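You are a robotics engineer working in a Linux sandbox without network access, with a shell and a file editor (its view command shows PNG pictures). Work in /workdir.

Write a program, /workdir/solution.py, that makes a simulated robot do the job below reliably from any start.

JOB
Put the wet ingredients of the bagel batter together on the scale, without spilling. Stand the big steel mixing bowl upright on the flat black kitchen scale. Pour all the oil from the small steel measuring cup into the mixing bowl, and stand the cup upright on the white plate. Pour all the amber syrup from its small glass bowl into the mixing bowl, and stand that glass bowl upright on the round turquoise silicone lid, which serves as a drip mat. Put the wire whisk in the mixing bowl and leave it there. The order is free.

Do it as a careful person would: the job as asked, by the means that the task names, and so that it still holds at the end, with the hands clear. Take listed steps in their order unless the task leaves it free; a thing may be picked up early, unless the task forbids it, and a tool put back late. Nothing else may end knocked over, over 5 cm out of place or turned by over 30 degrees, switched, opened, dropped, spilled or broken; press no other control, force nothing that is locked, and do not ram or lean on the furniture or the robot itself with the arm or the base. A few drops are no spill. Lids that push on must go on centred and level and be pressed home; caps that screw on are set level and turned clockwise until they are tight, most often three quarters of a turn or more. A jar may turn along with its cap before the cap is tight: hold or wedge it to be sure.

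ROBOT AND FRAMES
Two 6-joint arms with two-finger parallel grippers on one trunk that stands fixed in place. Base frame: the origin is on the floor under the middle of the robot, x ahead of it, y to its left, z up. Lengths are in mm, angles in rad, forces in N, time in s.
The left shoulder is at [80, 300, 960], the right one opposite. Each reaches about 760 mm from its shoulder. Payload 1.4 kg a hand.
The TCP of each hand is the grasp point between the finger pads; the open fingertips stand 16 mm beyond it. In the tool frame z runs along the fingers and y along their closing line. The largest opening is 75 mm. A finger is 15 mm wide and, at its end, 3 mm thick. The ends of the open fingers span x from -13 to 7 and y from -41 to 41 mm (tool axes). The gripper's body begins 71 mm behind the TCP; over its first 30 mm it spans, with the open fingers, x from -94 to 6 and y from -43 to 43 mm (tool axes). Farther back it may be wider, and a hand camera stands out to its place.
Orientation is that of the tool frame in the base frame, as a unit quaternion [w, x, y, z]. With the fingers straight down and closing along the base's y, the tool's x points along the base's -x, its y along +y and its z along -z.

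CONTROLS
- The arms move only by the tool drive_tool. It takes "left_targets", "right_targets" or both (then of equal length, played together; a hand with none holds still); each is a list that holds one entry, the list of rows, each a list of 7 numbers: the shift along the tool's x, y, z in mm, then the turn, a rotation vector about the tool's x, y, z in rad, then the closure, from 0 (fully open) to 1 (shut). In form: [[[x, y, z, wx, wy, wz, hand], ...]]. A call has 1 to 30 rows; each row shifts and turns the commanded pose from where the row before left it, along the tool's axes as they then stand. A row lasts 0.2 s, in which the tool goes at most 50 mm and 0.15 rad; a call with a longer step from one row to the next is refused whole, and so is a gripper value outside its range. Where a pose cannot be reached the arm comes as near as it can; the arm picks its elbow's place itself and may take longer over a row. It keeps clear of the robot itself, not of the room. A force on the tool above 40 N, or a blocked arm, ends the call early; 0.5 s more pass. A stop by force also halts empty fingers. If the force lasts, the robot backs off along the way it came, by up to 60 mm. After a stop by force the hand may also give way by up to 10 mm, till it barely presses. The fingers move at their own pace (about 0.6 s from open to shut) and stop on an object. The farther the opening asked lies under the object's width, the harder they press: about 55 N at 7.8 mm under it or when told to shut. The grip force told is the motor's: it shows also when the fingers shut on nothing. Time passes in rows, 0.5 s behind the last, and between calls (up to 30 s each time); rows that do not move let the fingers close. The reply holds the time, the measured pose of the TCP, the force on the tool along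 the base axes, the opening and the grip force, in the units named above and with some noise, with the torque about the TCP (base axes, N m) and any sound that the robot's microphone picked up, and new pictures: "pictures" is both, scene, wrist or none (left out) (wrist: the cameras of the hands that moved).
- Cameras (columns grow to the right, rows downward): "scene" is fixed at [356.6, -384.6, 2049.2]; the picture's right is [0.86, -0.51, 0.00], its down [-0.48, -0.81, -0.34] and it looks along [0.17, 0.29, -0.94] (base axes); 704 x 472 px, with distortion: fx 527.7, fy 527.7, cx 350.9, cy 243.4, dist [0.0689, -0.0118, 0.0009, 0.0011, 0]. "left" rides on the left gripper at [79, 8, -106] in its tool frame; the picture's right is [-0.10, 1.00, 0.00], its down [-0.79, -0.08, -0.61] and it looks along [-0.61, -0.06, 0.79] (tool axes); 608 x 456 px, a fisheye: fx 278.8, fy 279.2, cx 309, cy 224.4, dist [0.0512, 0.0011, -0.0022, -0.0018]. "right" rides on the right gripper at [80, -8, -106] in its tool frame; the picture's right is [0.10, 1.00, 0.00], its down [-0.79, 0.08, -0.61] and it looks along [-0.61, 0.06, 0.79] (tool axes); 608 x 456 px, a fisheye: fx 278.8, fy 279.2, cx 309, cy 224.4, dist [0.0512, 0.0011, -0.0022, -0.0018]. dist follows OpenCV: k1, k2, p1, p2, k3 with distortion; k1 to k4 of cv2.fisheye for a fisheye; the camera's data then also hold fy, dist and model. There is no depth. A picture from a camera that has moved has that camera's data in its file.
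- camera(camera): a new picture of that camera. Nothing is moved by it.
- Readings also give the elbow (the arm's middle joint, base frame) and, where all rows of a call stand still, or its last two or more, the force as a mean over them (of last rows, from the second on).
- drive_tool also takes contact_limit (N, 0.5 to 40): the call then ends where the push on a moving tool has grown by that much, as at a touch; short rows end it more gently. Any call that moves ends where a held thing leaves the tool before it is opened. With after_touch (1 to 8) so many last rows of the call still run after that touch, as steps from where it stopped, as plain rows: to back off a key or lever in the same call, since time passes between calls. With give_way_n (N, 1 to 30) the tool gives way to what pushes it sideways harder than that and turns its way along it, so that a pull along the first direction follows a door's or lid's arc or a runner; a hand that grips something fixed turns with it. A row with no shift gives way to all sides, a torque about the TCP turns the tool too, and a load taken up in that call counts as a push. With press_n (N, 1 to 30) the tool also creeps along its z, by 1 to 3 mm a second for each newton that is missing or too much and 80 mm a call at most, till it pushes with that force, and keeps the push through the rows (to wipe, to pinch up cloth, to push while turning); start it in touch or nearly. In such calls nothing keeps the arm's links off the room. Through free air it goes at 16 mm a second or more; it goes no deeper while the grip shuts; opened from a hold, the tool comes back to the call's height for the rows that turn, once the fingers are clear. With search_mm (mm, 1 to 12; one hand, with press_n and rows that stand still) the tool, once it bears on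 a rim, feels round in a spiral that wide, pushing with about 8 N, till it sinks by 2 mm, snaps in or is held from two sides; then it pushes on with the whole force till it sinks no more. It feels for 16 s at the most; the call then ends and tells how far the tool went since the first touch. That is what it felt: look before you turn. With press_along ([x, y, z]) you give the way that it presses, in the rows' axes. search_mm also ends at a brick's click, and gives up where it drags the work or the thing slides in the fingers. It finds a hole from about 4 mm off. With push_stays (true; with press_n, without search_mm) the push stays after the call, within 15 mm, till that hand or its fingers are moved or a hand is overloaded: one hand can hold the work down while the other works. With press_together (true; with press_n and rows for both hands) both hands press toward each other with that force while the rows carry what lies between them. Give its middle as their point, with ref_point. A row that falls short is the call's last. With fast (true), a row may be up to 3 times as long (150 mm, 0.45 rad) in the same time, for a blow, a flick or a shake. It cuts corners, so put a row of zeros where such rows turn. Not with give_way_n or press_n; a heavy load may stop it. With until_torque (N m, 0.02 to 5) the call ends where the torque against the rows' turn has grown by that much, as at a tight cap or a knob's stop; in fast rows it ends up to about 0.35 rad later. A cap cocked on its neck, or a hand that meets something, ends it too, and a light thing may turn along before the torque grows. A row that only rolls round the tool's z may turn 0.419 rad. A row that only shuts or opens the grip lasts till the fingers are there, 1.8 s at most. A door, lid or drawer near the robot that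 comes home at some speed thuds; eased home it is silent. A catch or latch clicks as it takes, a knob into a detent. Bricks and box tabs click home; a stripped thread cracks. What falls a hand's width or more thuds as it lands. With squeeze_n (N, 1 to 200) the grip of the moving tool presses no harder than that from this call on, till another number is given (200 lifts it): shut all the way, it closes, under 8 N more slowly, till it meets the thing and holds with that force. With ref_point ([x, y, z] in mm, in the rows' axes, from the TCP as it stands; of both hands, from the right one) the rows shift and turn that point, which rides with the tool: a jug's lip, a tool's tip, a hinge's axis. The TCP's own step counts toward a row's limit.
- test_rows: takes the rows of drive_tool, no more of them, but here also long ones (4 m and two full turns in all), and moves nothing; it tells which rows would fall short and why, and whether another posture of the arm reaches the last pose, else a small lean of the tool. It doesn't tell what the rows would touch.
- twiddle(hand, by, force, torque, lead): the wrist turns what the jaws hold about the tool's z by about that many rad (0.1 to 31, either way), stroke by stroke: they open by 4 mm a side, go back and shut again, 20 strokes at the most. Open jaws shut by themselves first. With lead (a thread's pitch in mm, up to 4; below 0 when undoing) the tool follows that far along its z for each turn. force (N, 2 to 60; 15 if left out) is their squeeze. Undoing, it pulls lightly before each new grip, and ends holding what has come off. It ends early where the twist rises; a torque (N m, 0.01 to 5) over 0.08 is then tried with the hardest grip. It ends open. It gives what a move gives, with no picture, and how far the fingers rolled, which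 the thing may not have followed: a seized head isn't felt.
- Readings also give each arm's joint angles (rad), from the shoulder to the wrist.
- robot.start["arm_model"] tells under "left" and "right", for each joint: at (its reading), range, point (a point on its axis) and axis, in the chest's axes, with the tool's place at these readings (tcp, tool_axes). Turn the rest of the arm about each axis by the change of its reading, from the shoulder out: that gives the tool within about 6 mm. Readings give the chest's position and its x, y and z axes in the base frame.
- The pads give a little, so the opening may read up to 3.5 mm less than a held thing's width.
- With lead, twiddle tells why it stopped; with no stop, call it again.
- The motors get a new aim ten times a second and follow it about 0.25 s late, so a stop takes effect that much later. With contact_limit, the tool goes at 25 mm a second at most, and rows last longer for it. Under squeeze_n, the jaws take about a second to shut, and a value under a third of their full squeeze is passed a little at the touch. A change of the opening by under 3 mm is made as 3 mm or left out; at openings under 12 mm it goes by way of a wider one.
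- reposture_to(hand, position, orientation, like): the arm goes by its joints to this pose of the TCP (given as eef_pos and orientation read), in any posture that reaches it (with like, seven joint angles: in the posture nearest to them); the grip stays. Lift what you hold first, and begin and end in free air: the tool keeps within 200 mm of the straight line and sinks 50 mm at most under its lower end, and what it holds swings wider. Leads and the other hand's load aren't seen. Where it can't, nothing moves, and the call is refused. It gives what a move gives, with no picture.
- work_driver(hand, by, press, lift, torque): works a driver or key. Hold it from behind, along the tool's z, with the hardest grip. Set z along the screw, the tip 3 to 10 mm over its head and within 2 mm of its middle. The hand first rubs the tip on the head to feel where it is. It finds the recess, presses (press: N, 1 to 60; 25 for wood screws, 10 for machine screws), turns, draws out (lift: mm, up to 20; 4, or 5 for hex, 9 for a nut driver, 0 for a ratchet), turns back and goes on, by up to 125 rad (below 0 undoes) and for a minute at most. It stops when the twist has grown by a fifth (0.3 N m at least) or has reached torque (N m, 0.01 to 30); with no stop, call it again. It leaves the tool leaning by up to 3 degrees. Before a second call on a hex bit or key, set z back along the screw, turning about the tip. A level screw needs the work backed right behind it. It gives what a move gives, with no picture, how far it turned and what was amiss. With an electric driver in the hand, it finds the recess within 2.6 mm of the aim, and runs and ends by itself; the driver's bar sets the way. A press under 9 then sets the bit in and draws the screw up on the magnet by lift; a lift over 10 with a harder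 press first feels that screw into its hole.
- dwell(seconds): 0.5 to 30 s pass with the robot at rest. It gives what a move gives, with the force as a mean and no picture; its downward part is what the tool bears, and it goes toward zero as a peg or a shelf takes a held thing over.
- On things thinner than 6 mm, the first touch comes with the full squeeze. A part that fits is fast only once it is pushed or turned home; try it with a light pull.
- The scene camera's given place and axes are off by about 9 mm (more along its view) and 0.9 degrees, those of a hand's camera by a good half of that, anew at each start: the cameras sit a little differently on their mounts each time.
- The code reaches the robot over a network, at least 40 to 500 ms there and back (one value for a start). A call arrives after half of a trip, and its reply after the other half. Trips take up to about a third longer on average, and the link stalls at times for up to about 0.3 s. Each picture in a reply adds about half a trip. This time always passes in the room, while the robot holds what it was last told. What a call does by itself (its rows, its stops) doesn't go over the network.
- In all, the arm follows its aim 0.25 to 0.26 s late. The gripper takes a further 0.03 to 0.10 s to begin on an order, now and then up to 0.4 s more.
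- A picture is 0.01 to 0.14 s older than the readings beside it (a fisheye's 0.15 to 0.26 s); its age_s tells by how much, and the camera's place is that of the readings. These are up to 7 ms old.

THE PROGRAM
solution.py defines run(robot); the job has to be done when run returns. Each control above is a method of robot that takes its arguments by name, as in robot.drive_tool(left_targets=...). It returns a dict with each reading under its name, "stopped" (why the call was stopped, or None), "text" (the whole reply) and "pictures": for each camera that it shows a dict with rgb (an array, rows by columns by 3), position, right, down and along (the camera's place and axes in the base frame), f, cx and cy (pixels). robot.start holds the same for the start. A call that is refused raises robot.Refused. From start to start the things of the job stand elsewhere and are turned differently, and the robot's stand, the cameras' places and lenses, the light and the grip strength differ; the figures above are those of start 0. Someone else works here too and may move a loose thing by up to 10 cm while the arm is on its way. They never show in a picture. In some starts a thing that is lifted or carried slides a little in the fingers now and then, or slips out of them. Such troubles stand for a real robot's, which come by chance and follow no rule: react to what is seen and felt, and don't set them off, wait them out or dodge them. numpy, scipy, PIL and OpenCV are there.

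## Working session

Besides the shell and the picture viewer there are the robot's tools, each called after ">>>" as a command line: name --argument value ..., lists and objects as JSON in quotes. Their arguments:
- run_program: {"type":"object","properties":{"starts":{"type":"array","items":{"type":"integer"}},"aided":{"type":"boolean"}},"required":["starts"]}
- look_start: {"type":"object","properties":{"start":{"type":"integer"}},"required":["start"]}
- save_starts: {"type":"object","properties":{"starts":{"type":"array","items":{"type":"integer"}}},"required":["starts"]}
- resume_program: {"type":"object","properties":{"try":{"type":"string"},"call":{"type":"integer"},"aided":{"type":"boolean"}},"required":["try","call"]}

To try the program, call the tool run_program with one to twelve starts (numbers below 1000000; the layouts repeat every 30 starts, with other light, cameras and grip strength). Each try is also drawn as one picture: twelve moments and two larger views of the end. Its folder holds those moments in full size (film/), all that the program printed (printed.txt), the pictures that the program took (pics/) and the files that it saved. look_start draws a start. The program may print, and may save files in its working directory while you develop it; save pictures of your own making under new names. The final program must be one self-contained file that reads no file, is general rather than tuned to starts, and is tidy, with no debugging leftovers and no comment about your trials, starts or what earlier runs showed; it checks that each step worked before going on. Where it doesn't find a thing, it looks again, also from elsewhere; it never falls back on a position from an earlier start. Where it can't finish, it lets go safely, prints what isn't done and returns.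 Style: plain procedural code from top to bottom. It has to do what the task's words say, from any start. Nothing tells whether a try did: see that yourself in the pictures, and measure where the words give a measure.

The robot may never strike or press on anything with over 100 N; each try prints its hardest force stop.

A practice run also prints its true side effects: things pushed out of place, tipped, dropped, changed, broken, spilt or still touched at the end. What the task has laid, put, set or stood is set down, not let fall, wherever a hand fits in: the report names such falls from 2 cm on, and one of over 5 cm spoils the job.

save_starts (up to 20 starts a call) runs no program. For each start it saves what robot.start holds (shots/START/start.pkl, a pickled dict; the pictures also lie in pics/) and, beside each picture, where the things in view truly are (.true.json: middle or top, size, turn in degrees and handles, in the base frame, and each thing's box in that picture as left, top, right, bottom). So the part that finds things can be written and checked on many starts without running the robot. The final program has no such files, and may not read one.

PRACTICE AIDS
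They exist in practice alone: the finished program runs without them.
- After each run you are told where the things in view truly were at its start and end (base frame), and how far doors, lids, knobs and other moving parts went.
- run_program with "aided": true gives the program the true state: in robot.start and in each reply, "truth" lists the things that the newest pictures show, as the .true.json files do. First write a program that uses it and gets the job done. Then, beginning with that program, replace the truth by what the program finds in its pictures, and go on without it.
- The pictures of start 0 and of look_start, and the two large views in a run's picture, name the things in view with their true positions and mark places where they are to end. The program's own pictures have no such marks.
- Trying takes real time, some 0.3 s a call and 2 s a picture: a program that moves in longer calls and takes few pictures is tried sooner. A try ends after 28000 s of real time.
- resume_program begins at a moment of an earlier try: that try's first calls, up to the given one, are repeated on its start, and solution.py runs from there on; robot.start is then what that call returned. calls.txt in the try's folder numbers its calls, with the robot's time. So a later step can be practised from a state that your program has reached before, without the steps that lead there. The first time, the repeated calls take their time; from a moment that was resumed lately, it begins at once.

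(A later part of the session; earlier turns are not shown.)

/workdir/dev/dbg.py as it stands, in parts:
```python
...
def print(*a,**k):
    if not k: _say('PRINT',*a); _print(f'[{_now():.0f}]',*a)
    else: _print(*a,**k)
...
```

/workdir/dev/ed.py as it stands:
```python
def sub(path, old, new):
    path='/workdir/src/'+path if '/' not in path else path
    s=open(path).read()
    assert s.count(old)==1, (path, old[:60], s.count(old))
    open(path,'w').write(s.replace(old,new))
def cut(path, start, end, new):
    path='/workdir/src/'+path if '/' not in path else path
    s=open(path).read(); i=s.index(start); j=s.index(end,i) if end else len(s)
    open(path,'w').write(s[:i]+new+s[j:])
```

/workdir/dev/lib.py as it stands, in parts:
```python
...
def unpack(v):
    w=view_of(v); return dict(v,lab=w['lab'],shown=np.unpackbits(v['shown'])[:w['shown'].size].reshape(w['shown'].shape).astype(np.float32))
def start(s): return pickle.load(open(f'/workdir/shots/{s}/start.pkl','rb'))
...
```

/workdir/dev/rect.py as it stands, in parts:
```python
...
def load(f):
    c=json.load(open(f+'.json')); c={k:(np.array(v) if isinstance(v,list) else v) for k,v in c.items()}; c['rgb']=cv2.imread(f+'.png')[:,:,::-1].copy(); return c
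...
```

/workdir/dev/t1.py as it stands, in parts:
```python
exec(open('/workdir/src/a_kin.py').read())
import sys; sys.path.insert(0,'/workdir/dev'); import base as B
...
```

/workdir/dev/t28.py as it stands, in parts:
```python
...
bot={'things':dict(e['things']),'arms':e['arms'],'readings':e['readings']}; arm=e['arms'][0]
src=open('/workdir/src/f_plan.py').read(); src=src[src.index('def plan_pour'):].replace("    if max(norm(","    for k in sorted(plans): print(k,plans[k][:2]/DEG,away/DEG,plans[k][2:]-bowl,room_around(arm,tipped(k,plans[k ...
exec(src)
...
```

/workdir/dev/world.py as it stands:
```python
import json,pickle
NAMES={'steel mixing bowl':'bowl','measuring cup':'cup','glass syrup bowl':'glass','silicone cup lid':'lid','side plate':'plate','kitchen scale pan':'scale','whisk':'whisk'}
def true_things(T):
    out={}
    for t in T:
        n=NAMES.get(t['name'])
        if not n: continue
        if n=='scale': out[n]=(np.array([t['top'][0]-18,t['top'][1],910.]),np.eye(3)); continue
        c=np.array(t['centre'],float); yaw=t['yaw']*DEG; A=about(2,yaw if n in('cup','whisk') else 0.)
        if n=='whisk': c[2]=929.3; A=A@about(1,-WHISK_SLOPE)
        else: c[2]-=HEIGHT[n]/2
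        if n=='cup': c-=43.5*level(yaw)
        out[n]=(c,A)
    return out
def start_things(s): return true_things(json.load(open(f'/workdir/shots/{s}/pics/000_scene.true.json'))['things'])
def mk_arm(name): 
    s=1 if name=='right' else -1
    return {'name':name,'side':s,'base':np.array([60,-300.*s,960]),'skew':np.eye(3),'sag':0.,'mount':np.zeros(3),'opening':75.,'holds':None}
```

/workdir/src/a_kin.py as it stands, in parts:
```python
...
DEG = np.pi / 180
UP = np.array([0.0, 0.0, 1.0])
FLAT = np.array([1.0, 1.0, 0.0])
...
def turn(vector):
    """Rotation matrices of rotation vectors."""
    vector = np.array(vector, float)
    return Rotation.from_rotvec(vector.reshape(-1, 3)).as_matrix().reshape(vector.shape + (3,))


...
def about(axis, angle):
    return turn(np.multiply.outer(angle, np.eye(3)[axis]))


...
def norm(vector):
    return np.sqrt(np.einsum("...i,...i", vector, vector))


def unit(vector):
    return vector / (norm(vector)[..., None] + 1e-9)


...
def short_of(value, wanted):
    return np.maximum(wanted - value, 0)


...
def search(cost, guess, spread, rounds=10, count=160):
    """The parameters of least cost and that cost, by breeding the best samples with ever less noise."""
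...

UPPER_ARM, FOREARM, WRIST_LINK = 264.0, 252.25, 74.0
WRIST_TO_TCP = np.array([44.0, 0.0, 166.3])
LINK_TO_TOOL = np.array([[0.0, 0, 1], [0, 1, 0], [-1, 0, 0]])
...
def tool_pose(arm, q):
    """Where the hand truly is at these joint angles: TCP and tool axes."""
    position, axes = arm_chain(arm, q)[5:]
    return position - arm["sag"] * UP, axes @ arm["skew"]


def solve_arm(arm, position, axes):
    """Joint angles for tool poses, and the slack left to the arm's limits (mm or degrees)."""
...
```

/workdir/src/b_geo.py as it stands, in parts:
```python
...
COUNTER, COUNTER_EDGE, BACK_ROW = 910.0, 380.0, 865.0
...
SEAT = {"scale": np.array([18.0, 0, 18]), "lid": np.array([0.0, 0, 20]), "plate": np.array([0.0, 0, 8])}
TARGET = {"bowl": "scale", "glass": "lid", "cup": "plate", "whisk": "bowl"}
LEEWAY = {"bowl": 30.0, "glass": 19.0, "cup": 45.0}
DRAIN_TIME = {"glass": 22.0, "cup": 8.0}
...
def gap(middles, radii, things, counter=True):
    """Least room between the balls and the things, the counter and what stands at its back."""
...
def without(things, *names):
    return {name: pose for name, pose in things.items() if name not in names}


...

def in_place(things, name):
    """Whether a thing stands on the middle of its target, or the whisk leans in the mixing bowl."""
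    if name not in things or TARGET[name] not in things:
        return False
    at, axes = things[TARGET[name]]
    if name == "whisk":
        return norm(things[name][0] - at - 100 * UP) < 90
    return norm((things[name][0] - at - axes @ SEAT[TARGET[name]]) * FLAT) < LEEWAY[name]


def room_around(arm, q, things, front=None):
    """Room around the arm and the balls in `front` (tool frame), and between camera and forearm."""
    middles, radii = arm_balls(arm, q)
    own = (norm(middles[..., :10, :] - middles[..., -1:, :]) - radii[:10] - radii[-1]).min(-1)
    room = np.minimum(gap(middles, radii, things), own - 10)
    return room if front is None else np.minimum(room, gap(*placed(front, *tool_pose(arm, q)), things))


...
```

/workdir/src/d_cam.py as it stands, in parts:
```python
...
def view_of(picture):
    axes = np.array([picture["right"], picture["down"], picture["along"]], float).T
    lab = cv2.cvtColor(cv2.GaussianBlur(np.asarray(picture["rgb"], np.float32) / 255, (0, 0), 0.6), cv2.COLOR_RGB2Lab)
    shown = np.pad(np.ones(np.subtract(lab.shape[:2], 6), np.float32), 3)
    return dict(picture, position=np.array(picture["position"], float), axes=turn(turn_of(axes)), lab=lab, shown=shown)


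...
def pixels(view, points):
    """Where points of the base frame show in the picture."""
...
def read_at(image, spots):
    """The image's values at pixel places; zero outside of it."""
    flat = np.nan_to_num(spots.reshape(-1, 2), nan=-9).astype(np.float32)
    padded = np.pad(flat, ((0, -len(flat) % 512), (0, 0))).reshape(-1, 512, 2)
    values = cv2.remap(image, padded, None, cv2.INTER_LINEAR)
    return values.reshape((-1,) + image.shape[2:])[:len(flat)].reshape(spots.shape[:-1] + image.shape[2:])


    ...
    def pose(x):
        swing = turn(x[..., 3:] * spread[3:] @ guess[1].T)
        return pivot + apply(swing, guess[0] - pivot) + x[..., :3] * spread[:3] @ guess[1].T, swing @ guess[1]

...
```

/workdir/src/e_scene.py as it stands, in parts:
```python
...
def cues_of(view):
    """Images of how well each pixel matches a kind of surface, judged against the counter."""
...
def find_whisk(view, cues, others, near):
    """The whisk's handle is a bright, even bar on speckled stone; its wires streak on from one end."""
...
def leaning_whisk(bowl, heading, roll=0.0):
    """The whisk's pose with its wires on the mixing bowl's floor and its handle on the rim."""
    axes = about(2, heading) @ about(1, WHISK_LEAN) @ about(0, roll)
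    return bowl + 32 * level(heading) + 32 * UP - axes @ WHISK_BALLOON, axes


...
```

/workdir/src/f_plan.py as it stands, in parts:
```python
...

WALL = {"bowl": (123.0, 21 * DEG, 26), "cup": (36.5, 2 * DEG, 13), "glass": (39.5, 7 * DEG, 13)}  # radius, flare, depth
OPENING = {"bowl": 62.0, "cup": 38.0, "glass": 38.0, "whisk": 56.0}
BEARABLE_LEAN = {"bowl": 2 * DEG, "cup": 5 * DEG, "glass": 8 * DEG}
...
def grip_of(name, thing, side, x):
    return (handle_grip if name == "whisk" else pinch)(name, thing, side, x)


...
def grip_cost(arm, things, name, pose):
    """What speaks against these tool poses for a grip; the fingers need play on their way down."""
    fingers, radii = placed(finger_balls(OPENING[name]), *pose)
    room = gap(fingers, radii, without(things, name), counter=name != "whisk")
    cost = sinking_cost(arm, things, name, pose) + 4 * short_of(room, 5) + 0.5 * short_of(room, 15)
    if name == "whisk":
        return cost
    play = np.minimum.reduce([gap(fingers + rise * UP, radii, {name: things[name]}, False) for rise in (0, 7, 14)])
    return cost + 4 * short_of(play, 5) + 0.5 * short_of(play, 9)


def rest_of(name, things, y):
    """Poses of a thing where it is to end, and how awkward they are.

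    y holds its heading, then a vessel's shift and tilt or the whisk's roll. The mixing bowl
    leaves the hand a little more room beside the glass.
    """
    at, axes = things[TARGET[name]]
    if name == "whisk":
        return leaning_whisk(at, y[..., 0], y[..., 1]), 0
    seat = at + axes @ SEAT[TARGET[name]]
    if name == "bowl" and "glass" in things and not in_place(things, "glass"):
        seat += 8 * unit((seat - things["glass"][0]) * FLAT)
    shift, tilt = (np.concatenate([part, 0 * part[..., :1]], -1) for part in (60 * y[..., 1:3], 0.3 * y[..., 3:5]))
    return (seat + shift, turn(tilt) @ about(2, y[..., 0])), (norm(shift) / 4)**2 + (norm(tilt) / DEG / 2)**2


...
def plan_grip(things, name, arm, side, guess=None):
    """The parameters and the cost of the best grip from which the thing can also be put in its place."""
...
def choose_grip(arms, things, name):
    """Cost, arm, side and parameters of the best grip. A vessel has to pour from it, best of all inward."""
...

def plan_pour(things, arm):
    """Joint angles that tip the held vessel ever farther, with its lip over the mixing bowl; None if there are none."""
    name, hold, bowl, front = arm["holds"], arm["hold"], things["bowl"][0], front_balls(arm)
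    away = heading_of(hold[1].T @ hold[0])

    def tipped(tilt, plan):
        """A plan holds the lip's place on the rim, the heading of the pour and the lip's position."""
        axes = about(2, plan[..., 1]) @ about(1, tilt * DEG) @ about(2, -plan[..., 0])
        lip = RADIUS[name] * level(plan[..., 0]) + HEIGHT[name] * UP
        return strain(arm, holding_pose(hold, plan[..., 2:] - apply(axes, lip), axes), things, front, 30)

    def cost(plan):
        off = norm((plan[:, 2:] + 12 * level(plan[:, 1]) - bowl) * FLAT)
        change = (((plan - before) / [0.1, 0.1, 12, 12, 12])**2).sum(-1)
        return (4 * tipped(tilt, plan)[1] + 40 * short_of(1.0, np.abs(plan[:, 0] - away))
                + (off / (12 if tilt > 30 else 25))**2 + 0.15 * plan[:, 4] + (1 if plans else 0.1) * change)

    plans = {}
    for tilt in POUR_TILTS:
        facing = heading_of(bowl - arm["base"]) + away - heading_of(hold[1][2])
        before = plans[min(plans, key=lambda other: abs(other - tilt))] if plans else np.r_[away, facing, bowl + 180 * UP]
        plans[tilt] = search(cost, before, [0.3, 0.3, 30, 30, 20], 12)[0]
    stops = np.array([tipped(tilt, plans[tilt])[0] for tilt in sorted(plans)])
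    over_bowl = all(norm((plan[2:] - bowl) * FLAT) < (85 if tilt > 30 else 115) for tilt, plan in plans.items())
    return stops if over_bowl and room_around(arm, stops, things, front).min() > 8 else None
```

```bash
cd /workdir; python3 - <<'E'
exec(open('/workdir/dev/ed.py').read())
f='/workdir/src/f_plan.py'
sub(f,'"bowl": (123.0, 21 * DEG, 26)','"bowl": (123.0, 25 * DEG, 18)')
sub(f,'"cup": 38.0, "glass": 38.0','"cup": 46.0, "glass": 48.0')
sub(f,"play = np.minimum.reduce([gap(fingers + rise * UP, radii, {name: things[name]}, False) for rise in (0, 7, 14)])",
"play = gap(fingers + np.arange(0, 36, 7)[:, None, None, None] * UP, radii, {name: things[name]}, False).min(0)")
sub(f,"return cost + 4 * short_of(play, 5) + 0.5 * short_of(play, 9)","return cost + 4 * short_of(play, 7) + 0.7 * short_of(play, 12)")
E
cat > dev/t39.py <<'E'
exec(open('/workdir/dev/lib.py').read())
for s in map(int,sys.argv[1:]):
    T=start_things(s); arms=[mk_arm('left'),mk_arm('right')]
    for a in arms: a['sag']=4.
    seat=T['scale'][0]+SEAT['scale']
    out=[]
    for d in ((0,0),(0,45),(-20,42),(-35,35),(-35,45)):
        TT=dict(T,bowl=(seat+[*d,0],np.eye(3))); t=time.time()
        x,c=plan_grip(TT,'glass',arms[1],1)
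        out.append(f"{c:5.1f} {(x[:4]/DEG).round()} {x[4]*30:.0f}")
    print(s,'|',' | '.join(out),f'{time.time()-t:.1f}s',flush=True)
E
python3 dev/t39.py 1 10 24 26 11 9 5 7 0
```

```text
1 | 122.3 [66. 24. 21. 27.] 2 |  27.4 [65. 29. 23. 16.] -1 |  28.8 [63. 29. 24. 19.] 0 |  27.3 [67. 28. 25. 14.] -1 |  27.0 [66. 29. 23. 15.] -2 1.8s
10 | 103.6 [61. 23. 25. 25.] -1 |  28.6 [60. 28. 27. 12.] -1 |  27.3 [58. 29. 26. 14.] -1 |  27.9 [57. 28. 25. 16.] -1 |  28.5 [61. 29. 29. 10.] -2 1.7s
24 | 128.7 [68. 24. 27. 29.] -1 |  30.6 [74. 29. 31. 11.] -4 |  29.7 [69. 28. 27. 16.] -1 |  31.5 [66. 29. 25. 19.] -1 |  30.9 [73. 29. 30. 11.] -4 1.7s
26 |  66.8 [71. 27. 22. 20.] -2 |  18.0 [72. 29. 17.  7.] 2 |  18.5 [67. 30. 18. 11.] -0 |  18.1 [71. 29. 16.  9.] 2 |  18.2 [75. 29. 18.  3.] -0 1.6s
11 |  64.5 [64. 27. 29. 27.] -2 |  23.9 [65. 29. 24. 12.] -1 |  24.4 [68. 30. 27.  8.] -1 |  24.1 [67. 31. 28.  9.] -2 |  23.7 [66. 30. 25. 10.] -1 1.6s
9 |  60.8 [70. 30. 45. 13.] -9 |  35.1 [59. 30. 35. 11.] -5 |  35.4 [59. 31. 36. 12.] -5 |  34.9 [58. 29. 34. 12.] -5 |  34.9 [61. 31. 36.  9.] -5 1.5s
5 |  40.4 [62. 29. 35. 16.] -6 |  32.2 [56. 31. 34.  8.] -5 |  32.2 [56. 30. 34.  8.] -5 |  33.0 [56. 32. 36.  8.] -4 |  32.2 [54. 32. 35. 11.] -5 1.7s
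7 |  22.3 [62. 30. 25. 10.] -1 |  17.8 [53. 34. 27.  5.] -3 |  18.3 [55. 33. 26.  5.] -2 |  18.1 [53. 34. 27.  5.] -2 |  17.9 [53. 34. 27.  5.] -3 1.6s
0 |  10.7 [70. 34. 20.  4.] 0 |   8.9 [62. 35. 20.  1.] 2 |   8.2 [57. 35. 18.  5.] 0 |   8.4 [60. 35. 19.  5.] 0 |   8.3 [59. 35. 18.  3.] 0 1.6s
```

```bash
cd /workdir; cat > dev/t40.py <<'E'
exec(open('/workdir/dev/lib.py').read())
out=[]
for s in sorted(map(int,os.listdir('/workdir/shots'))):
    T=start_things(s); v=view_of(start(s)['pictures']['scene']); c=cues_of(v)
    at=T['glass'][0]; g=np.stack(np.meshgrid(np.arange(-70,70,1.),np.arange(-70,70,1.),[0.],indexing='ij'),-1)[:,:,0]
    a=read_at(c['amber'],pixels(v,at+g+17*UP))
    out.append((s,round(float(np.sqrt((a>0.4).sum()/np.pi)),1)))
print(out)
# spill angle by fill height
z=np.arange(3,50,.5); r=np.interp(z,[2,4,15,30,48],[0,20,30.5,35.7,38])
P=np.array([[x,y,zz] for zz,rr in zip(z,r) for x in np.arange(-40,40,1.) for y in np.arange(-40,40,1.) if x*x+y*y<rr*rr])
for h in (14,17,20,23,26,29):
    V=(P[:,2]<h).sum()
    ang=[a for a in range(90) if ((P[:,2]-50)*np.cos(a*DEG)+(38-P[:,0])*np.sin(a*DEG)<0).sum()<V][0]
    print(h,'r',np.interp(h,z,r).round(1),'ml',V*.5/1000,'spills at',ang)
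E
python3 dev/t40.py
```

```text
[(0, 27.9), (1, 26.5), (2, 29.4), (4, 29.5), (5, 29.3), (6, 29.3), (7, 29.3), (8, 29.1), (9, 27.7), (10, 29.2), (11, 28.8), (12, 26.8), (13, 27.2), (14, 28.3), (15, 27.6), (16, 27.6), (17, 26.0), (18, 28.9), (19, 28.8), (20, 25.3), (21, 29.0), (22, 27.1), (23, 27.2), (24, 28.7), (25, 28.0), (26, 28.8), (27, 27.0), (28, 26.8), (29, 28.1), (30, 25.7), (31, 28.7), (32, 29.1), (34, 28.3), (35, 29.0), (36, 26.9), (37, 24.9), (38, 27.8), (39, 28.8)]
14 r 29.5 ml 19.625 spills at 54
17 r 31.2 ml 28.358 spills at 49
20 r 32.2 ml 37.779 spills at 44
23 r 33.3 ml 47.832 spills at 40
26 r 34.3 ml 58.549 spills at 36
29 r 35.4 ml 69.936 spills at 31
```

```bash
cd /workdir; awk '/TAKE whisk/{f=1} f' runs/016_start24/dbg.txt | grep -v "PARK\|CHECK\| rim " | grep -i "whisk\|handle\|PRINT\|lower" | cut -c1-170; for d in runs/01[56]_start*; do echo $d $(grep -h "find radi whisk" $d/dbg.txt | head -4 | awk '{for(i=1;i<=NF;i++) if($i=="match") printf "%s ", $(i+1)}') "|" $(grep -h "  handle" $d/dbg.txt | awk '{for(i=1;i<=NF;i++) if($i=="handle") printf "%s ", $(i+1)}'); done
```

```text
[577.9] TAKE whisk call 244
[577.9] GRIP whisk 11.5 right -1 [ -0.   0. -10.  -4.]
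[598.2]   handle 0.66 shift [ 2. -2.] err [6. 3.]
[603.3]   ** TRUE MOVE whisk [-24.  61.   0.] to [416.  11. 929.] {'yaw': 90.0, 'tilt': 0, 'foot_top_z': [910.0, 963.0]}
[604.2]   handle 0.44 shift [ 40. -66.] err [-12. -85.]
[604.2] PRINT Setback: the whisk does not show where it was
[612.1]   find radi whisk match 0.80 edge 0.44 at [414.  11. 929.] err [-2.  0.  0.] moved [-19.  55.  -0.]
[612.1] TAKE whisk call 254
[612.1] GRIP whisk 12.5 right 1 [-12.  -0.  47. -25.]
[635.2]   handle 0.64 shift [-11.  -1.] err [-11.   1.]
[641.2]   handle 0.59 shift [ 8. -2.] err [-4. -0.]
[648.6]   lower 2 calls, left 22.5 lag 14.7
[649.5]   handle 0.43 shift [ 124. -155.] err [ 121. -155.]
[649.5] PRINT Setback: the whisk has been moved
[658.9]   find radi whisk match 0.54 NONE
[658.9] LOOK_FROM_HANDS whisk call 269
[675.1]   find fish whisk match 0.50 NONE
[692.2]   find fish whisk match 0.60 edge 0.45 at [660. 222. 929.] err [244. 211.   0.] moved [ 52.  98. -11.]
[700.8] TAKE whisk call 279
[700.8] GRIP whisk 75.5 left -1 [ 26.  35. -15.   2.]
[717.7]   handle 0.36 shift [-221.  -47.] err [ 622. -367.]
[717.7] PRINT Setback: the whisk does not show where it was
[725.6]   find radi whisk match 0.46 NONE
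[725.6] LOOK_FROM_HANDS whisk call 286
[740.4]   find fish whisk match 0.58 edge 0.44 at [753. 311. 929.] err [337. 300.   0.] moved [93. 89.  0.]
[752.8] TAKE whisk call 290
[752.8] GRIP whisk 44.7 left 1 [-29.  18. -16. -18.]
[763.8]   handle 0.36 shift [162.  81.] err [ 486. -393.]
[763.8] PRINT Setback: the whisk does not show where it was
[771.5]   find radi whisk match 0.47 NONE
[771.5] LOOK_FROM_HANDS whisk call 297
[786.4]   find fish whisk match 0.55 NONE
[802.0]   find fish whisk match 0.64 edge 0.44 at [663. 228. 929.] err [247. 217.   0.] moved [-90. -83.   0.]
[810.3] PRINT Not done: put the whisk in the mixing bowl
runs/015_start1 0.76 0.79 0.76 0.80 | 0.68 0.63 0.56
runs/015_start10 0.84 0.83 0.85 0.90 | 0.66 0.63 0.53
runs/015_start4 0.88 0.93 0.96 0.94 | 0.67 0.65 0.46 0.67 0.65 0.45 0.67 0.63 0.45 0.63 0.64 0.45
runs/015_start7 0.85 0.82 0.84 0.85 | 0.68 0.61 0.51
runs/016_start1 0.76 0.84 0.86 0.87 | 0.70 0.64 0.55
runs/016_start10 0.84 0.85 0.84 0.88 | 0.68 0.62 0.50
runs/016_start11 0.87 0.92 0.91 0.92 | 0.68 0.61 0.52
runs/016_start24 0.85 0.76 0.87 0.85 | 0.66 0.44 0.64 0.59 0.43 0.36 0.36
runs/016_start26 0.94 0.89 0.91 0.87 | 0.67 0.63 0.51
runs/016_start9 0.70 0.80 0.81 0.79 | 0.65 0.61 0.48
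```

```bash
cd /workdir; awk '/TAKE cup/{f=1} /TAKE whisk/{f=0} f' runs/016_start1/dbg.txt | grep -v "PARK\|CHECK\| rim " | cut -c1-200
```

```text
[347.3] TAKE cup call 138
[347.3] GRIP cup 7.5 left -1 [-86.  41.   6.  -2.]
[369.4]   find radi cup match 0.99 edge 0.50 at [686.  64. 910.] err [-2.  4.  0.] moved [-1.  0.  0.]
[371.0]   sight cup 0.46 shift [ 1. -0.  0.] skew [-0.2 -2.7  1.5] sag 0.4 err [-0.  4.  0.]
[376.6]   settle 1 calls, off [-0.2  1.9  0.2] 0.4 deg
[376.6]   find radi cup match 0.29 NONE
[377.9]   sight cup 0.44 shift [ 4. -3.  0.] skew [-0.5 -2.3  1.7] sag -2.5 err [4. 1. 0.]
[389.9]   settle 8 calls, off [-0.4  0.9  1.3] 0.3 deg
[394.2]   lower 3 calls, left -0.5 lag -2.4
[399.1] POUR left call 159
[400.0]   hold cup 0.46 width 4.9 change [-1. -1.  2.] [ 0. -4.  0.] err before [ 6. -2.  3.] after [ 8. -3.  3.] tilt 3->1 {'yaw': -13.0, 'tilt': 3, 'foot_top_z': [947.0, 1008.0]}
[400.0]   find radi bowl match 0.56 edge 0.68 at [ 641. -161.  928.] err [9. 1. 0.] moved [ 0. -0.  0.]
[400.0] PRINT Setback: there is no safe way to pour from the cup
[400.0] POUR left call 161
[404.1]   hold cup 0.45 width 4.9 change [2. 0. 3.] [-1. -0.  1.] err before [ 8. -3.  3.] after [ 9. -3.  0.] tilt 1->2 {'yaw': -13.0, 'tilt': 3, 'foot_top_z': [949.0, 1008.0]}
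[404.1]   find radi bowl match 0.56 edge 0.68 at [ 641. -162.  928.] err [9. 0. 0.] moved [ 0. -0.  0.]
[404.1] PRINT Setback: there is no safe way to pour from the cup
[404.1] POUR left call 163
[408.1]   hold cup 0.46 width 4.9 change [ 0. -0. -0.] [ 0.  0. -0.] err before [ 9. -3. -1.] after [ 9. -3. -1.] tilt 2->2 {'yaw': -13.0, 'tilt': 3, 'foot_top_z': [950.0, 1009.0]}
[408.1]   find radi bowl match 0.56 edge 0.68 at [ 641. -161.  928.] err [9. 1. 0.] moved [0. 0. 0.]
[425.6]   settle 2 calls, off [ 1.5 -0.2 -3.6] 0.3 deg
[425.6]   find radi bowl match 0.78 edge 0.70 at [ 642. -162.  928.] err [10.  0.  0.] moved [ 0. -0.  0.]
[459.3] PUT left call 176
[459.3]   find radi plate match 0.94 edge 0.77 at [512. 140. 910.] err [ 6. -2.  0.] moved [-0.  0.  0.]
[467.4]   find radi plate match 0.91 edge 0.77 at [513. 140. 910.] err [ 7. -2.  0.] moved [ 1. -0.  0.]
[468.9]   sight plate 0.63 shift [-3.  9.  0.] skew [-0.  -2.2  1.3] sag -2.7 err [2. 7. 0.]
[470.4]   hold cup 0.46 width 4.8 change [ 4. -0. -2.] [-2.  6.  2.] err before [ 3. -3.  2.] after [-1. -2.  2.] tilt 10->14 {'yaw': -32.0, 'tilt': 9, 'foot_top_z': [990.0, 1070.0]}
[477.1]   settle 1 calls, off [-1.2  1.5  0.2] 0.2 deg
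[477.1]   find radi plate match 0.62 edge 0.72 at [508. 149. 910.] err [2. 7. 0.] moved [ 0. -0.  0.]
[478.6]   sight plate 0.50 shift [ 4. -2.  0.] skew [-0.2 -1.3  1.3] sag -4.1 err [6. 4. 0.]
[480.2]   hold cup 0.46 width 4.8 change [-0.  4. -2.] [-1.  1.  1.] err before [12. -0. -9.] after [ 9.  3. -9.] tilt 4->3 {'yaw': 3.0, 'tilt': 9, 'foot_top_z': [953.0, 1032.0]}
[486.7]   settle 4 calls, off [-1.4 -0.5 -1.3] 0.4 deg
[492.1]   lower 4 calls, left 8.8 lag 5.3
[492.1] LET_GO left call 194
[501.4]   ** TRUE MOVE cup [ 12. -12. -50.] to [509. 137. 916.] {'yaw': 6.0, 'tilt': 0, 'foot_top_z': [916.0, 968.0]}
[501.4]   find radi bowl match 0.64 edge 0.68 at [ 641. -155.  928.] err [9. 7. 0.] moved [-0. -0.  0.]
[501.4]   find radi glass match 0.00 edge 0.66 at [ 737. -442.  930.] err [8. 2. 0.] moved [-0.  0.  0.]
[501.4]   find radi cup match 0.09 edge 0.44 at [516. 142. 918.] err [7. 4. 2.] moved [ 1. -2.  0.]
[501.4]   find radi whisk match 0.85 edge 0.44 at [ 447. -160.  929.] err [  7. -10.   0.] moved [1. 0. 0.]
```

```bash
cd /workdir; cat > dev/t41.py <<'E'
exec(open('/workdir/dev/lib.py').read())
import inspect
src=open('/workdir/src/f_plan.py').read(); src=src[src.index('def plan_pour'):]
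src=src.replace("    over_bowl =","    global INFO; INFO=([round(float(norm((plans[t][2:]-bowl)*FLAT))) for t in sorted(plans)],[round(float(plans[t][4]-bowl[2])) for t in sorted(plans)],room_around(arm, stops, things, front).round(),np.array([solve_arm(arm,*tool_pose(arm,q))[1] for q in stops]).round())\n    over_bowl =")
exec(src)
rng=np.random.default_rng(1); name=sys.argv[1]
for s in map(int,sys.argv[2:]):
    T=start_things(s); arms=[mk_arm('left'),mk_arm('right')]
    T['bowl']=rest_of('bowl',T,np.zeros(5))[0]
    if name=='cup': T['glass']=rest_of('glass',T,np.zeros(5))[0]; T['bowl']=rest_of('bowl',T,np.zeros(5))[0]
    c,arm,side,x=choose_grip(arms,T,name); hold=grip_of(name,T[name],side,x)[1]
    print(s,T['bowl'][0],arm['name'],side,round(c),(x[:4]/DEG).round())
    for k in range(5):
        h=(hold[0]+rng.normal(0,3,3),turn(rng.normal(0,4*DEG,3))@hold[1]); TT=without(T,name); TT['bowl']=(T['bowl'][0]+rng.normal(0,12,3)*FLAT,np.eye(3))
        a=dict(arm,holds=name,hold=h,skew=turn(rng.normal(0,2*DEG,3)),sag=rng.uniform(-3,9)); t=time.time()
        o=plan_pour(TT,a); print('   ','ok  ' if o is not None else 'FAIL',*INFO,f'{time.time()-t:.1f}s')
E
python3 dev/t41.py cup 1 10 26 0 9
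```

```text
1 [ 628. -160.  928.] left -1 16 [-86.  41.   8.  -1.]
    ok   [66, 26, 20, 14, 11, 14] [134, 117, 119, 123, 135, 172] [30. 30. 30. 30. 30. 30.] [ 2. 10. 25. 31. 32. 10.] 1.2s
    ok   [84, 40, 26, 16, 14, 15] [120, 118, 120, 125, 146, 184] [22. 34. 30. 30. 30. 30.] [ 2.  9. 30. 37. 27. 10.] 1.2s
    ok   [50, 20, 10, 8, 16, 17] [132, 117, 118, 122, 148, 187] [30. 31. 30. 30. 30. 30.] [ 7. 10. 24. 30. 14.  2.] 1.4s
    ok   [94, 43, 36, 29, 18, 15] [116, 112, 123, 132, 147, 177] [13. 30. 30. 30. 30. 30.] [ 2. 10. 34. 43. 35. 22.] 1.4s
    ok   [74, 26, 21, 17, 12, 15] [130, 116, 122, 128, 139, 176] [29. 30. 30. 30. 30. 30.] [ 2. 10. 28. 38. 30. 10.] 1.0s
10 [ 628. -160.  928.] left -1 11 [-92.  35.   2.   5.]
    ok   [64, 24, 19, 16, 15, 17] [141, 120, 120, 121, 128, 162] [30. 30. 30. 30. 30. 30.] [ 4. 10. 20. 26. 28. 12.] 1.0s
    ok   [92, 48, 38, 28, 16, 11] [115, 122, 129, 136, 154, 190] [15. 31. 30. 30. 30. 30.] [ 2. 10. 30. 34. 30. 10.] 1.0s
    FAIL [149, 58, 46, 36, 24, 22] [146, 119, 129, 137, 155, 186] [ 5. 31. 30. 30. 30. 30.] [16.  5. 25. 29. 29. 13.] 1.0s
    ok   [49, 25, 18, 12, 14, 18] [133, 131, 122, 120, 136, 176] [30. 31. 30. 30. 30. 30.] [10. 11. 24. 23. 21.  9.] 1.1s
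    ok   [82, 38, 28, 15, 12, 18] [120, 112, 121, 132, 166, 205] [25. 30. 30. 30. 30. 30.] [ 2. 10. 31. 39. 20. 10.] 1.3s
26 [ 628. -160.  928.] left -1 11 [-78.  34.   4.   3.]
    ok   [84, 40, 33, 22, 16, 13] [137, 131, 136, 138, 155, 188] [28. 30. 30. 30. 30. 30.] [ 2. 10. 26. 31. 32. 12.] 1.0s
    ok   [49, 26, 20, 15, 15, 16] [130, 117, 118, 117, 136, 176] [30. 31. 30. 30. 30. 30.] [ 2. 10. 26. 32. 26. 10.] 1.0s
    ok   [44, 23, 18, 13, 13, 19] [133, 125, 121, 117, 138, 172] [30. 30. 30. 30. 30. 30.] [10. 14. 25. 30. 22.  6.] 1.1s
    ok   [68, 33, 23, 12, 12, 12] [135, 125, 128, 134, 155, 192] [30. 31. 30. 30. 30. 30.] [ 3.  9. 21. 23. 24. 10.] 1.4s
    ok   [56, 28, 22, 14, 15, 17] [127, 112, 115, 118, 138, 179] [30. 30. 30. 30. 30. 30.] [ 2. 11. 27. 32. 21.  7.] 1.3s
0 [628. -60. 928.] left -1 10 [-91.  38.   2.   4.]
    ok   [77, 33, 28, 23, 15, 9] [135, 121, 120, 125, 139, 172] [30. 30. 30. 30. 30. 30.] [ 2. 10. 36. 47. 31. 10.] 1.1s
    ok   [50, 19, 16, 10, 16, 20] [121, 113, 106, 106, 134, 176] [30. 30. 30. 30. 30. 30.] [10. 10. 39. 41. 22.  7.] 1.1s
    ok   [56, 30, 20, 12, 16, 18] [113, 101, 105, 107, 140, 183] [30. 30. 30. 30. 30. 30.] [ 3. 10. 25. 32. 17.  3.] 1.1s
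    ok   [49, 21, 14, 10, 10, 11] [123, 132, 129, 125, 150, 190] [30. 30. 30. 30. 30. 30.] [10. 10. 34. 42. 18.  3.] 1.2s
    ok   [38, 14, 10, 11, 16, 21] [132, 120, 111, 105, 130, 173] [30. 30. 30. 31. 30. 30.] [11. 11. 31. 37. 24.  5.] 1.0s
9 [628.  40. 928.] left -1 10 [-61.  38.   2.   4.]
    ok   [21, 10, 12, 12, 10, 11] [149, 145, 137, 132, 145, 180] [30. 30. 31. 30. 30. 30.] [10. 11. 35. 31. 19.  2.] 1.4s
    ok   [21, 10, 11, 12, 9, 13] [148, 146, 141, 137, 158, 200] [30. 30. 31. 30. 30. 30.] [10. 18. 33. 33. 10.  2.] 1.3s
    ok   [31, 12, 12, 13, 11, 12] [143, 145, 139, 136, 140, 168] [30. 30. 30. 30. 30. 30.] [11. 10. 32. 29. 25. 10.] 1.4s
    ok   [16, 11, 11, 11, 9, 13] [152, 147, 139, 136, 141, 176] [30. 30. 30. 31. 30. 30.] [10. 10. 16. 14. 10.  2.] 1.0s
    ok   [24, 13, 12, 12, 8, 10] [147, 147, 139, 136, 142, 176] [30. 30. 31. 30. 30. 30.] [10. 11. 28. 22. 17.  3.] 1.0s
```

```bash
cd /workdir; python3 - <<'E'
exec(open('/workdir/dev/ed.py').read())
f='/workdir/src/a_kin.py'
sub(f,'''UPPER_ARM, FOREARM, WRIST_LINK = 264.0, 252.25, 74.0
''','''BASES = {"left": np.array([60.0, 300, 960]), "right": np.array([60.0, -300, 960])}
UPPER_ARM, FOREARM, WRIST_LINK = 264.0, 252.25, 74.0
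''')
f='/workdir/src/b_geo.py'
sub(f,'LEEWAY = {"bowl": 30.0,','LEEWAY = {"bowl": 25.0,')
cut(f,'def in_place(things, name):','def room_around(','''def on_target(pose):
    return pose[0][2] > COUNTER + 4


def seat_of(things, name):
    """The middle of a vessel's target. Until the glass is done, the mixing bowl stands aside for the arm that takes it."""
    at, axes = things[TARGET[name]]
    seat = at + axes @ SEAT[TARGET[name]]
    if name == "bowl" and {"glass", "lid"} <= set(things) and not in_place(things, "glass"):
        base = min(BASES.values(), key=lambda base: norm(things["lid"][0] - base))
        aside = np.cross(UP, unit((things["glass"][0] - base) * FLAT))
        offset = (seat - base) @ aside
        seat += np.sign(offset) * np.clip(185 - abs(offset), 0, 45) * aside
    return seat


def in_place(things, name):
    """Whether a vessel stands on its seat, or the whisk leans in the mixing bowl."""
    if name not in things or TARGET[name] not in things:
        return False
    if name == "whisk":
        return norm(things[name][0] - things["bowl"][0] - 100 * UP) < 90
    return norm((things[name][0] - seat_of(things, name)) * FLAT) < LEEWAY[name]


''')
f='/workdir/src/f_plan.py'
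cut(f,'def rest_of(name, things, y):','    shift, tilt = ','''def rest_of(name, things, y):
    """Poses of a thing in its place and their awkwardness; y holds its heading, then its shift and tilt, or the whisk's roll."""
    if name == "whisk":
        return leaning_whisk(things["bowl"][0], y[..., 0], y[..., 1]), 0
''')
sub(f,"return (seat + shift, turn(tilt) @ about(2, y[..., 0])), (norm(shift) / 4)**2 + (norm(tilt) / DEG / 2)**2",
"rest = seat_of(things, name) + shift, turn(tilt) @ about(2, y[..., 0])\n    return rest, (norm(shift) / 4)**2 + (norm(tilt) / DEG / 2)**2")
sub(f,"search(cost, before, [0.3, 0.3, 30, 30, 20], 12)[0]","search(cost, before, [0.3, 0.3, 30, 30, 20], 16, 240)[0]")
sub(f,"(85 if tilt > 30 else 115)","(80 if tilt > 30 else 130)")
E
python3 dev/t41.py cup 1 10 26; python3 dev/t41.py glass 1 24 9 2
```

```text
1 [ 628. -160.  928.] left -1 16 [-86.  41.   8.  -1.]
    ok   [66, 26, 20, 14, 11, 16] [133, 114, 118, 122, 134, 171] [30. 30. 30. 30. 30. 30.] [ 2. 10. 27. 34. 32. 11.] 2.3s
    ok   [83, 35, 28, 20, 14, 13] [120, 115, 124, 131, 150, 186] [22. 30. 30. 30. 30. 30.] [ 2. 10. 30. 37. 25. 10.] 2.2s
    ok   [45, 15, 10, 10, 17, 19] [131, 116, 117, 121, 147, 187] [30. 30. 30. 30. 30. 30.] [ 5. 11. 26. 34. 15.  2.] 2.2s
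    ok   [94, 43, 35, 29, 19, 16] [115, 113, 122, 132, 146, 176] [13. 30. 30. 30. 30. 30.] [ 2. 10. 33. 42. 35. 19.] 2.4s
    ok   [75, 26, 21, 16, 13, 15] [131, 116, 122, 127, 139, 176] [30. 30. 30. 30. 30. 30.] [ 2. 10. 27. 37. 29. 10.] 2.6s
10 [ 628. -160.  928.] left -1 11 [-92.  35.   2.   5.]
    ok   [61, 25, 20, 18, 13, 13] [140, 119, 124, 128, 135, 165] [30. 30. 30. 30. 30. 30.] [ 2. 10. 23. 29. 28. 13.] 2.3s
    ok   [91, 43, 37, 29, 18, 16] [115, 117, 129, 138, 156, 189] [16. 30. 30. 30. 30. 30.] [ 2.  9. 32. 39. 34. 15.] 2.2s
    FAIL [106, 53, 47, 39, 24, 23] [107, 117, 130, 141, 156, 186] [ 6. 30. 30. 30. 30. 30.] [ 2.  6. 30. 39. 37. 20.] 2.2s
    ok   [47, 20, 15, 12, 16, 24] [133, 115, 114, 115, 134, 172] [30. 30. 30. 30. 30. 30.] [10. 11. 22. 27. 26. 10.] 2.4s
    ok   [82, 37, 27, 16, 14, 19] [119, 112, 120, 133, 165, 205] [24. 30. 30. 30. 30. 30.] [ 2. 10. 29. 39. 18.  9.] 2.4s
26 [ 628. -160.  928.] left -1 11 [-78.  34.   4.   3.]
    ok   [83, 40, 33, 25, 17, 15] [136, 130, 136, 140, 156, 188] [27. 30. 30. 30. 30. 30.] [ 2. 10. 25. 31. 31. 10.] 2.2s
    ok   [50, 25, 20, 15, 15, 17] [131, 116, 117, 117, 136, 177] [30. 30. 30. 30. 30. 30.] [ 3. 10. 25. 31. 26. 10.] 2.2s
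    ok   [43, 22, 18, 12, 14, 18] [132, 123, 116, 117, 136, 172] [30. 30. 30. 30. 30. 30.] [10. 11. 24. 26. 20.  4.] 2.4s
    ok   [66, 33, 24, 14, 12, 14] [135, 125, 130, 134, 156, 191] [30. 30. 30. 31. 30. 30.] [ 2. 10. 21. 24. 24. 10.] 2.1s
    ok   [58, 26, 20, 15, 17, 20] [128, 112, 114, 114, 136, 177] [30. 30. 30. 30. 30. 30.] [ 4. 10. 25. 30. 20.  5.] 2.2s
1 [ 625.4 -115.1  928. ] right 1 34 [66. 29. 25. 15.]
    ok   [6, 3, 7, 10, 22, 20] [109, 91, 81, 74, 110, 153] [30. 30. 33. 30. 30. 30.] [65. 60. 46. 33. 25. 10.] 1.9s
    ok   [7, 3, 7, 9, 19, 20] [114, 93, 83, 72, 102, 148] [30. 30. 34. 38. 30. 30.] [43. 41. 39. 33. 23. 13.] 2.0s
    ok   [12, 2, 7, 9, 19, 21] [123, 89, 77, 67, 88, 133] [30. 30. 32. 38. 30. 30.] [70. 62. 44. 31. 11. 10.] 2.0s
    ok   [9, 5, 9, 11, 24, 28] [114, 106, 95, 84, 112, 155] [30. 30. 33. 36. 30. 30.] [37. 38. 50. 38. 29. 10.] 1.9s
    ok   [5, 2, 7, 12, 24, 29] [110, 88, 78, 71, 108, 151] [30. 30. 32. 30. 30. 30.] [65. 55. 39. 26. 16. 10.] 2.1s
24 [618.8 -16.  928. ] right 1 38 [76. 29. 31.  9.]
    ok   [3, 3, 7, 15, 33, 56] [106, 90, 79, 80, 113, 128] [30. 30. 32. 30. 30. 30.] [40. 38. 40. 34. 19.  7.] 1.9s
    ok   [15, 9, 9, 11, 17, 19] [116, 107, 97, 88, 106, 151] [30. 31. 30. 31. 30. 30.] [11. 10. 17. 30. 25.  4.] 1.9s
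    ok   [15, 6, 9, 10, 17, 25] [117, 113, 102, 91, 110, 154] [30. 30. 32. 30. 30. 30.] [11. 10. 27. 30. 25.  4.] 2.0s
    ok   [4, 4, 8, 10, 22, 24] [114, 97, 86, 75, 106, 150] [30. 30. 33. 33. 30. 30.] [48. 45. 41. 36. 11. 11.] 2.1s
    ok   [18, 9, 10, 11, 14, 15] [124, 106, 98, 90, 90, 136] [30. 30. 30. 30. 30. 30.] [11. 11. 15. 26. 23. 11.] 2.3s
9 [623.7  55.  928. ] right 1 49 [65. 30. 37. 14.]
    ok   [20, 8, 10, 11, 20, 22] [120, 97, 87, 79, 101, 144] [30. 31. 30. 30. 30. 30.] [10. 10. 16. 27. 17.  2.] 1.9s
    ok   [13, 5, 9, 10, 27, 33] [115, 90, 80, 71, 106, 148] [30. 30. 30. 30. 30. 30.] [10. 10. 17. 24. 11.  2.] 2.0s
    ok   [11, 3, 8, 10, 32, 51] [121, 92, 82, 71, 88, 119] [30. 30. 31. 33. 30. 30.] [19. 18. 16. 19. 10.  9.] 1.9s
    ok   [13, 4, 11, 12, 23, 25] [120, 91, 82, 75, 98, 142] [30. 30. 30. 30. 30. 30.] [12. 10. 11. 12. 11. 10.] 2.1s
    ok   [11, 4, 7, 10, 25, 32] [111, 97, 87, 77, 110, 151] [30. 31. 32. 31. 30. 30.] [10. 11. 18. 31. 19.  7.] 2.1s
2 [ 626.9 -115.   928. ] right 1 16 [68. 34. 16.  4.]
    ok   [12, 4, 7, 13, 40, 54] [102, 88, 77, 73, 99, 130] [30. 30. 33. 30. 30. 30.] [10. 11. 19. 25. 18.  2.] 1.9s
    ok   [8, 3, 8, 10, 27, 39] [107, 92, 81, 70, 105, 146] [30. 30. 32. 35. 30. 30.] [31. 24. 19. 19. 10.  7.] 1.9s
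    ok   [8, 4, 8, 10, 19, 20] [110, 98, 88, 78, 108, 154] [30. 30. 33. 35. 30. 30.] [22. 16. 19. 23. 15.  9.] 1.9s
    ok   [10, 5, 8, 10, 19, 21] [118, 102, 90, 79, 98, 144] [30. 30. 33. 33. 30. 30.] [38. 35. 34. 22. 16.  9.] 2.0s
    ok   [4, 3, 8, 10, 24, 27] [105, 94, 83, 73, 115, 158] [30. 30. 33. 30. 30. 30.] [42. 35. 34. 21. 14.  6.] 2.0s
```

```bash
cd /workdir; cat > dev/t42.py <<'E'
exec(open('/workdir/dev/lib.py').read())
# true and false whisk scores in the scene views of runs
for d in sorted(glob.glob('/workdir/runs/01[56]_start*')):
    L=[e for e in pickle.load(open(d+'/log.pkl','rb')) if e['kind']=='scene']
    out=[]
    for e in (L[0],L[-1]):
        v=unpack(e['view']); c=cues_of(v); oth=without(e['things'] or e['truth'],'whisk')
        p,m=find_whisk(v,c,oth,None); out.append(f"{m:.2f} {p[0].round()}")
    print(d[-8:],out,flush=True)
E
python3 dev/t42.py
```

```text
5_start1 ['0.76 [ 441. -175.  929.]', '0.48 [368.  85. 929.]']
_start10 ['0.84 [ 438. -142.  929.]', '0.57 [386. -19. 929.]']
5_start4 ['0.87 [432.  32. 929.]', '0.95 [440.  35. 929.]']
5_start7 ['0.85 [409. -10. 929.]', '0.54 [387.  62. 929.]']
6_start1 ['0.76 [ 441. -175.  929.]', '0.47 [368.  85. 929.]']
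_start10 ['0.84 [ 438. -142.  929.]', '0.58 [389. -28. 929.]']
_start11 ['0.87 [435. -52. 929.]', '0.48 [322. -34. 929.]']
_start24 ['0.84 [426. -37. 929.]', '0.77 [418.  11. 929.]']
_start26 ['0.94 [ 429. -154.  929.]', '0.52 [ 382. -142.  929.]']
6_start9 ['0.70 [423.  59. 929.]', '0.60 [383. 176. 929.]']
```

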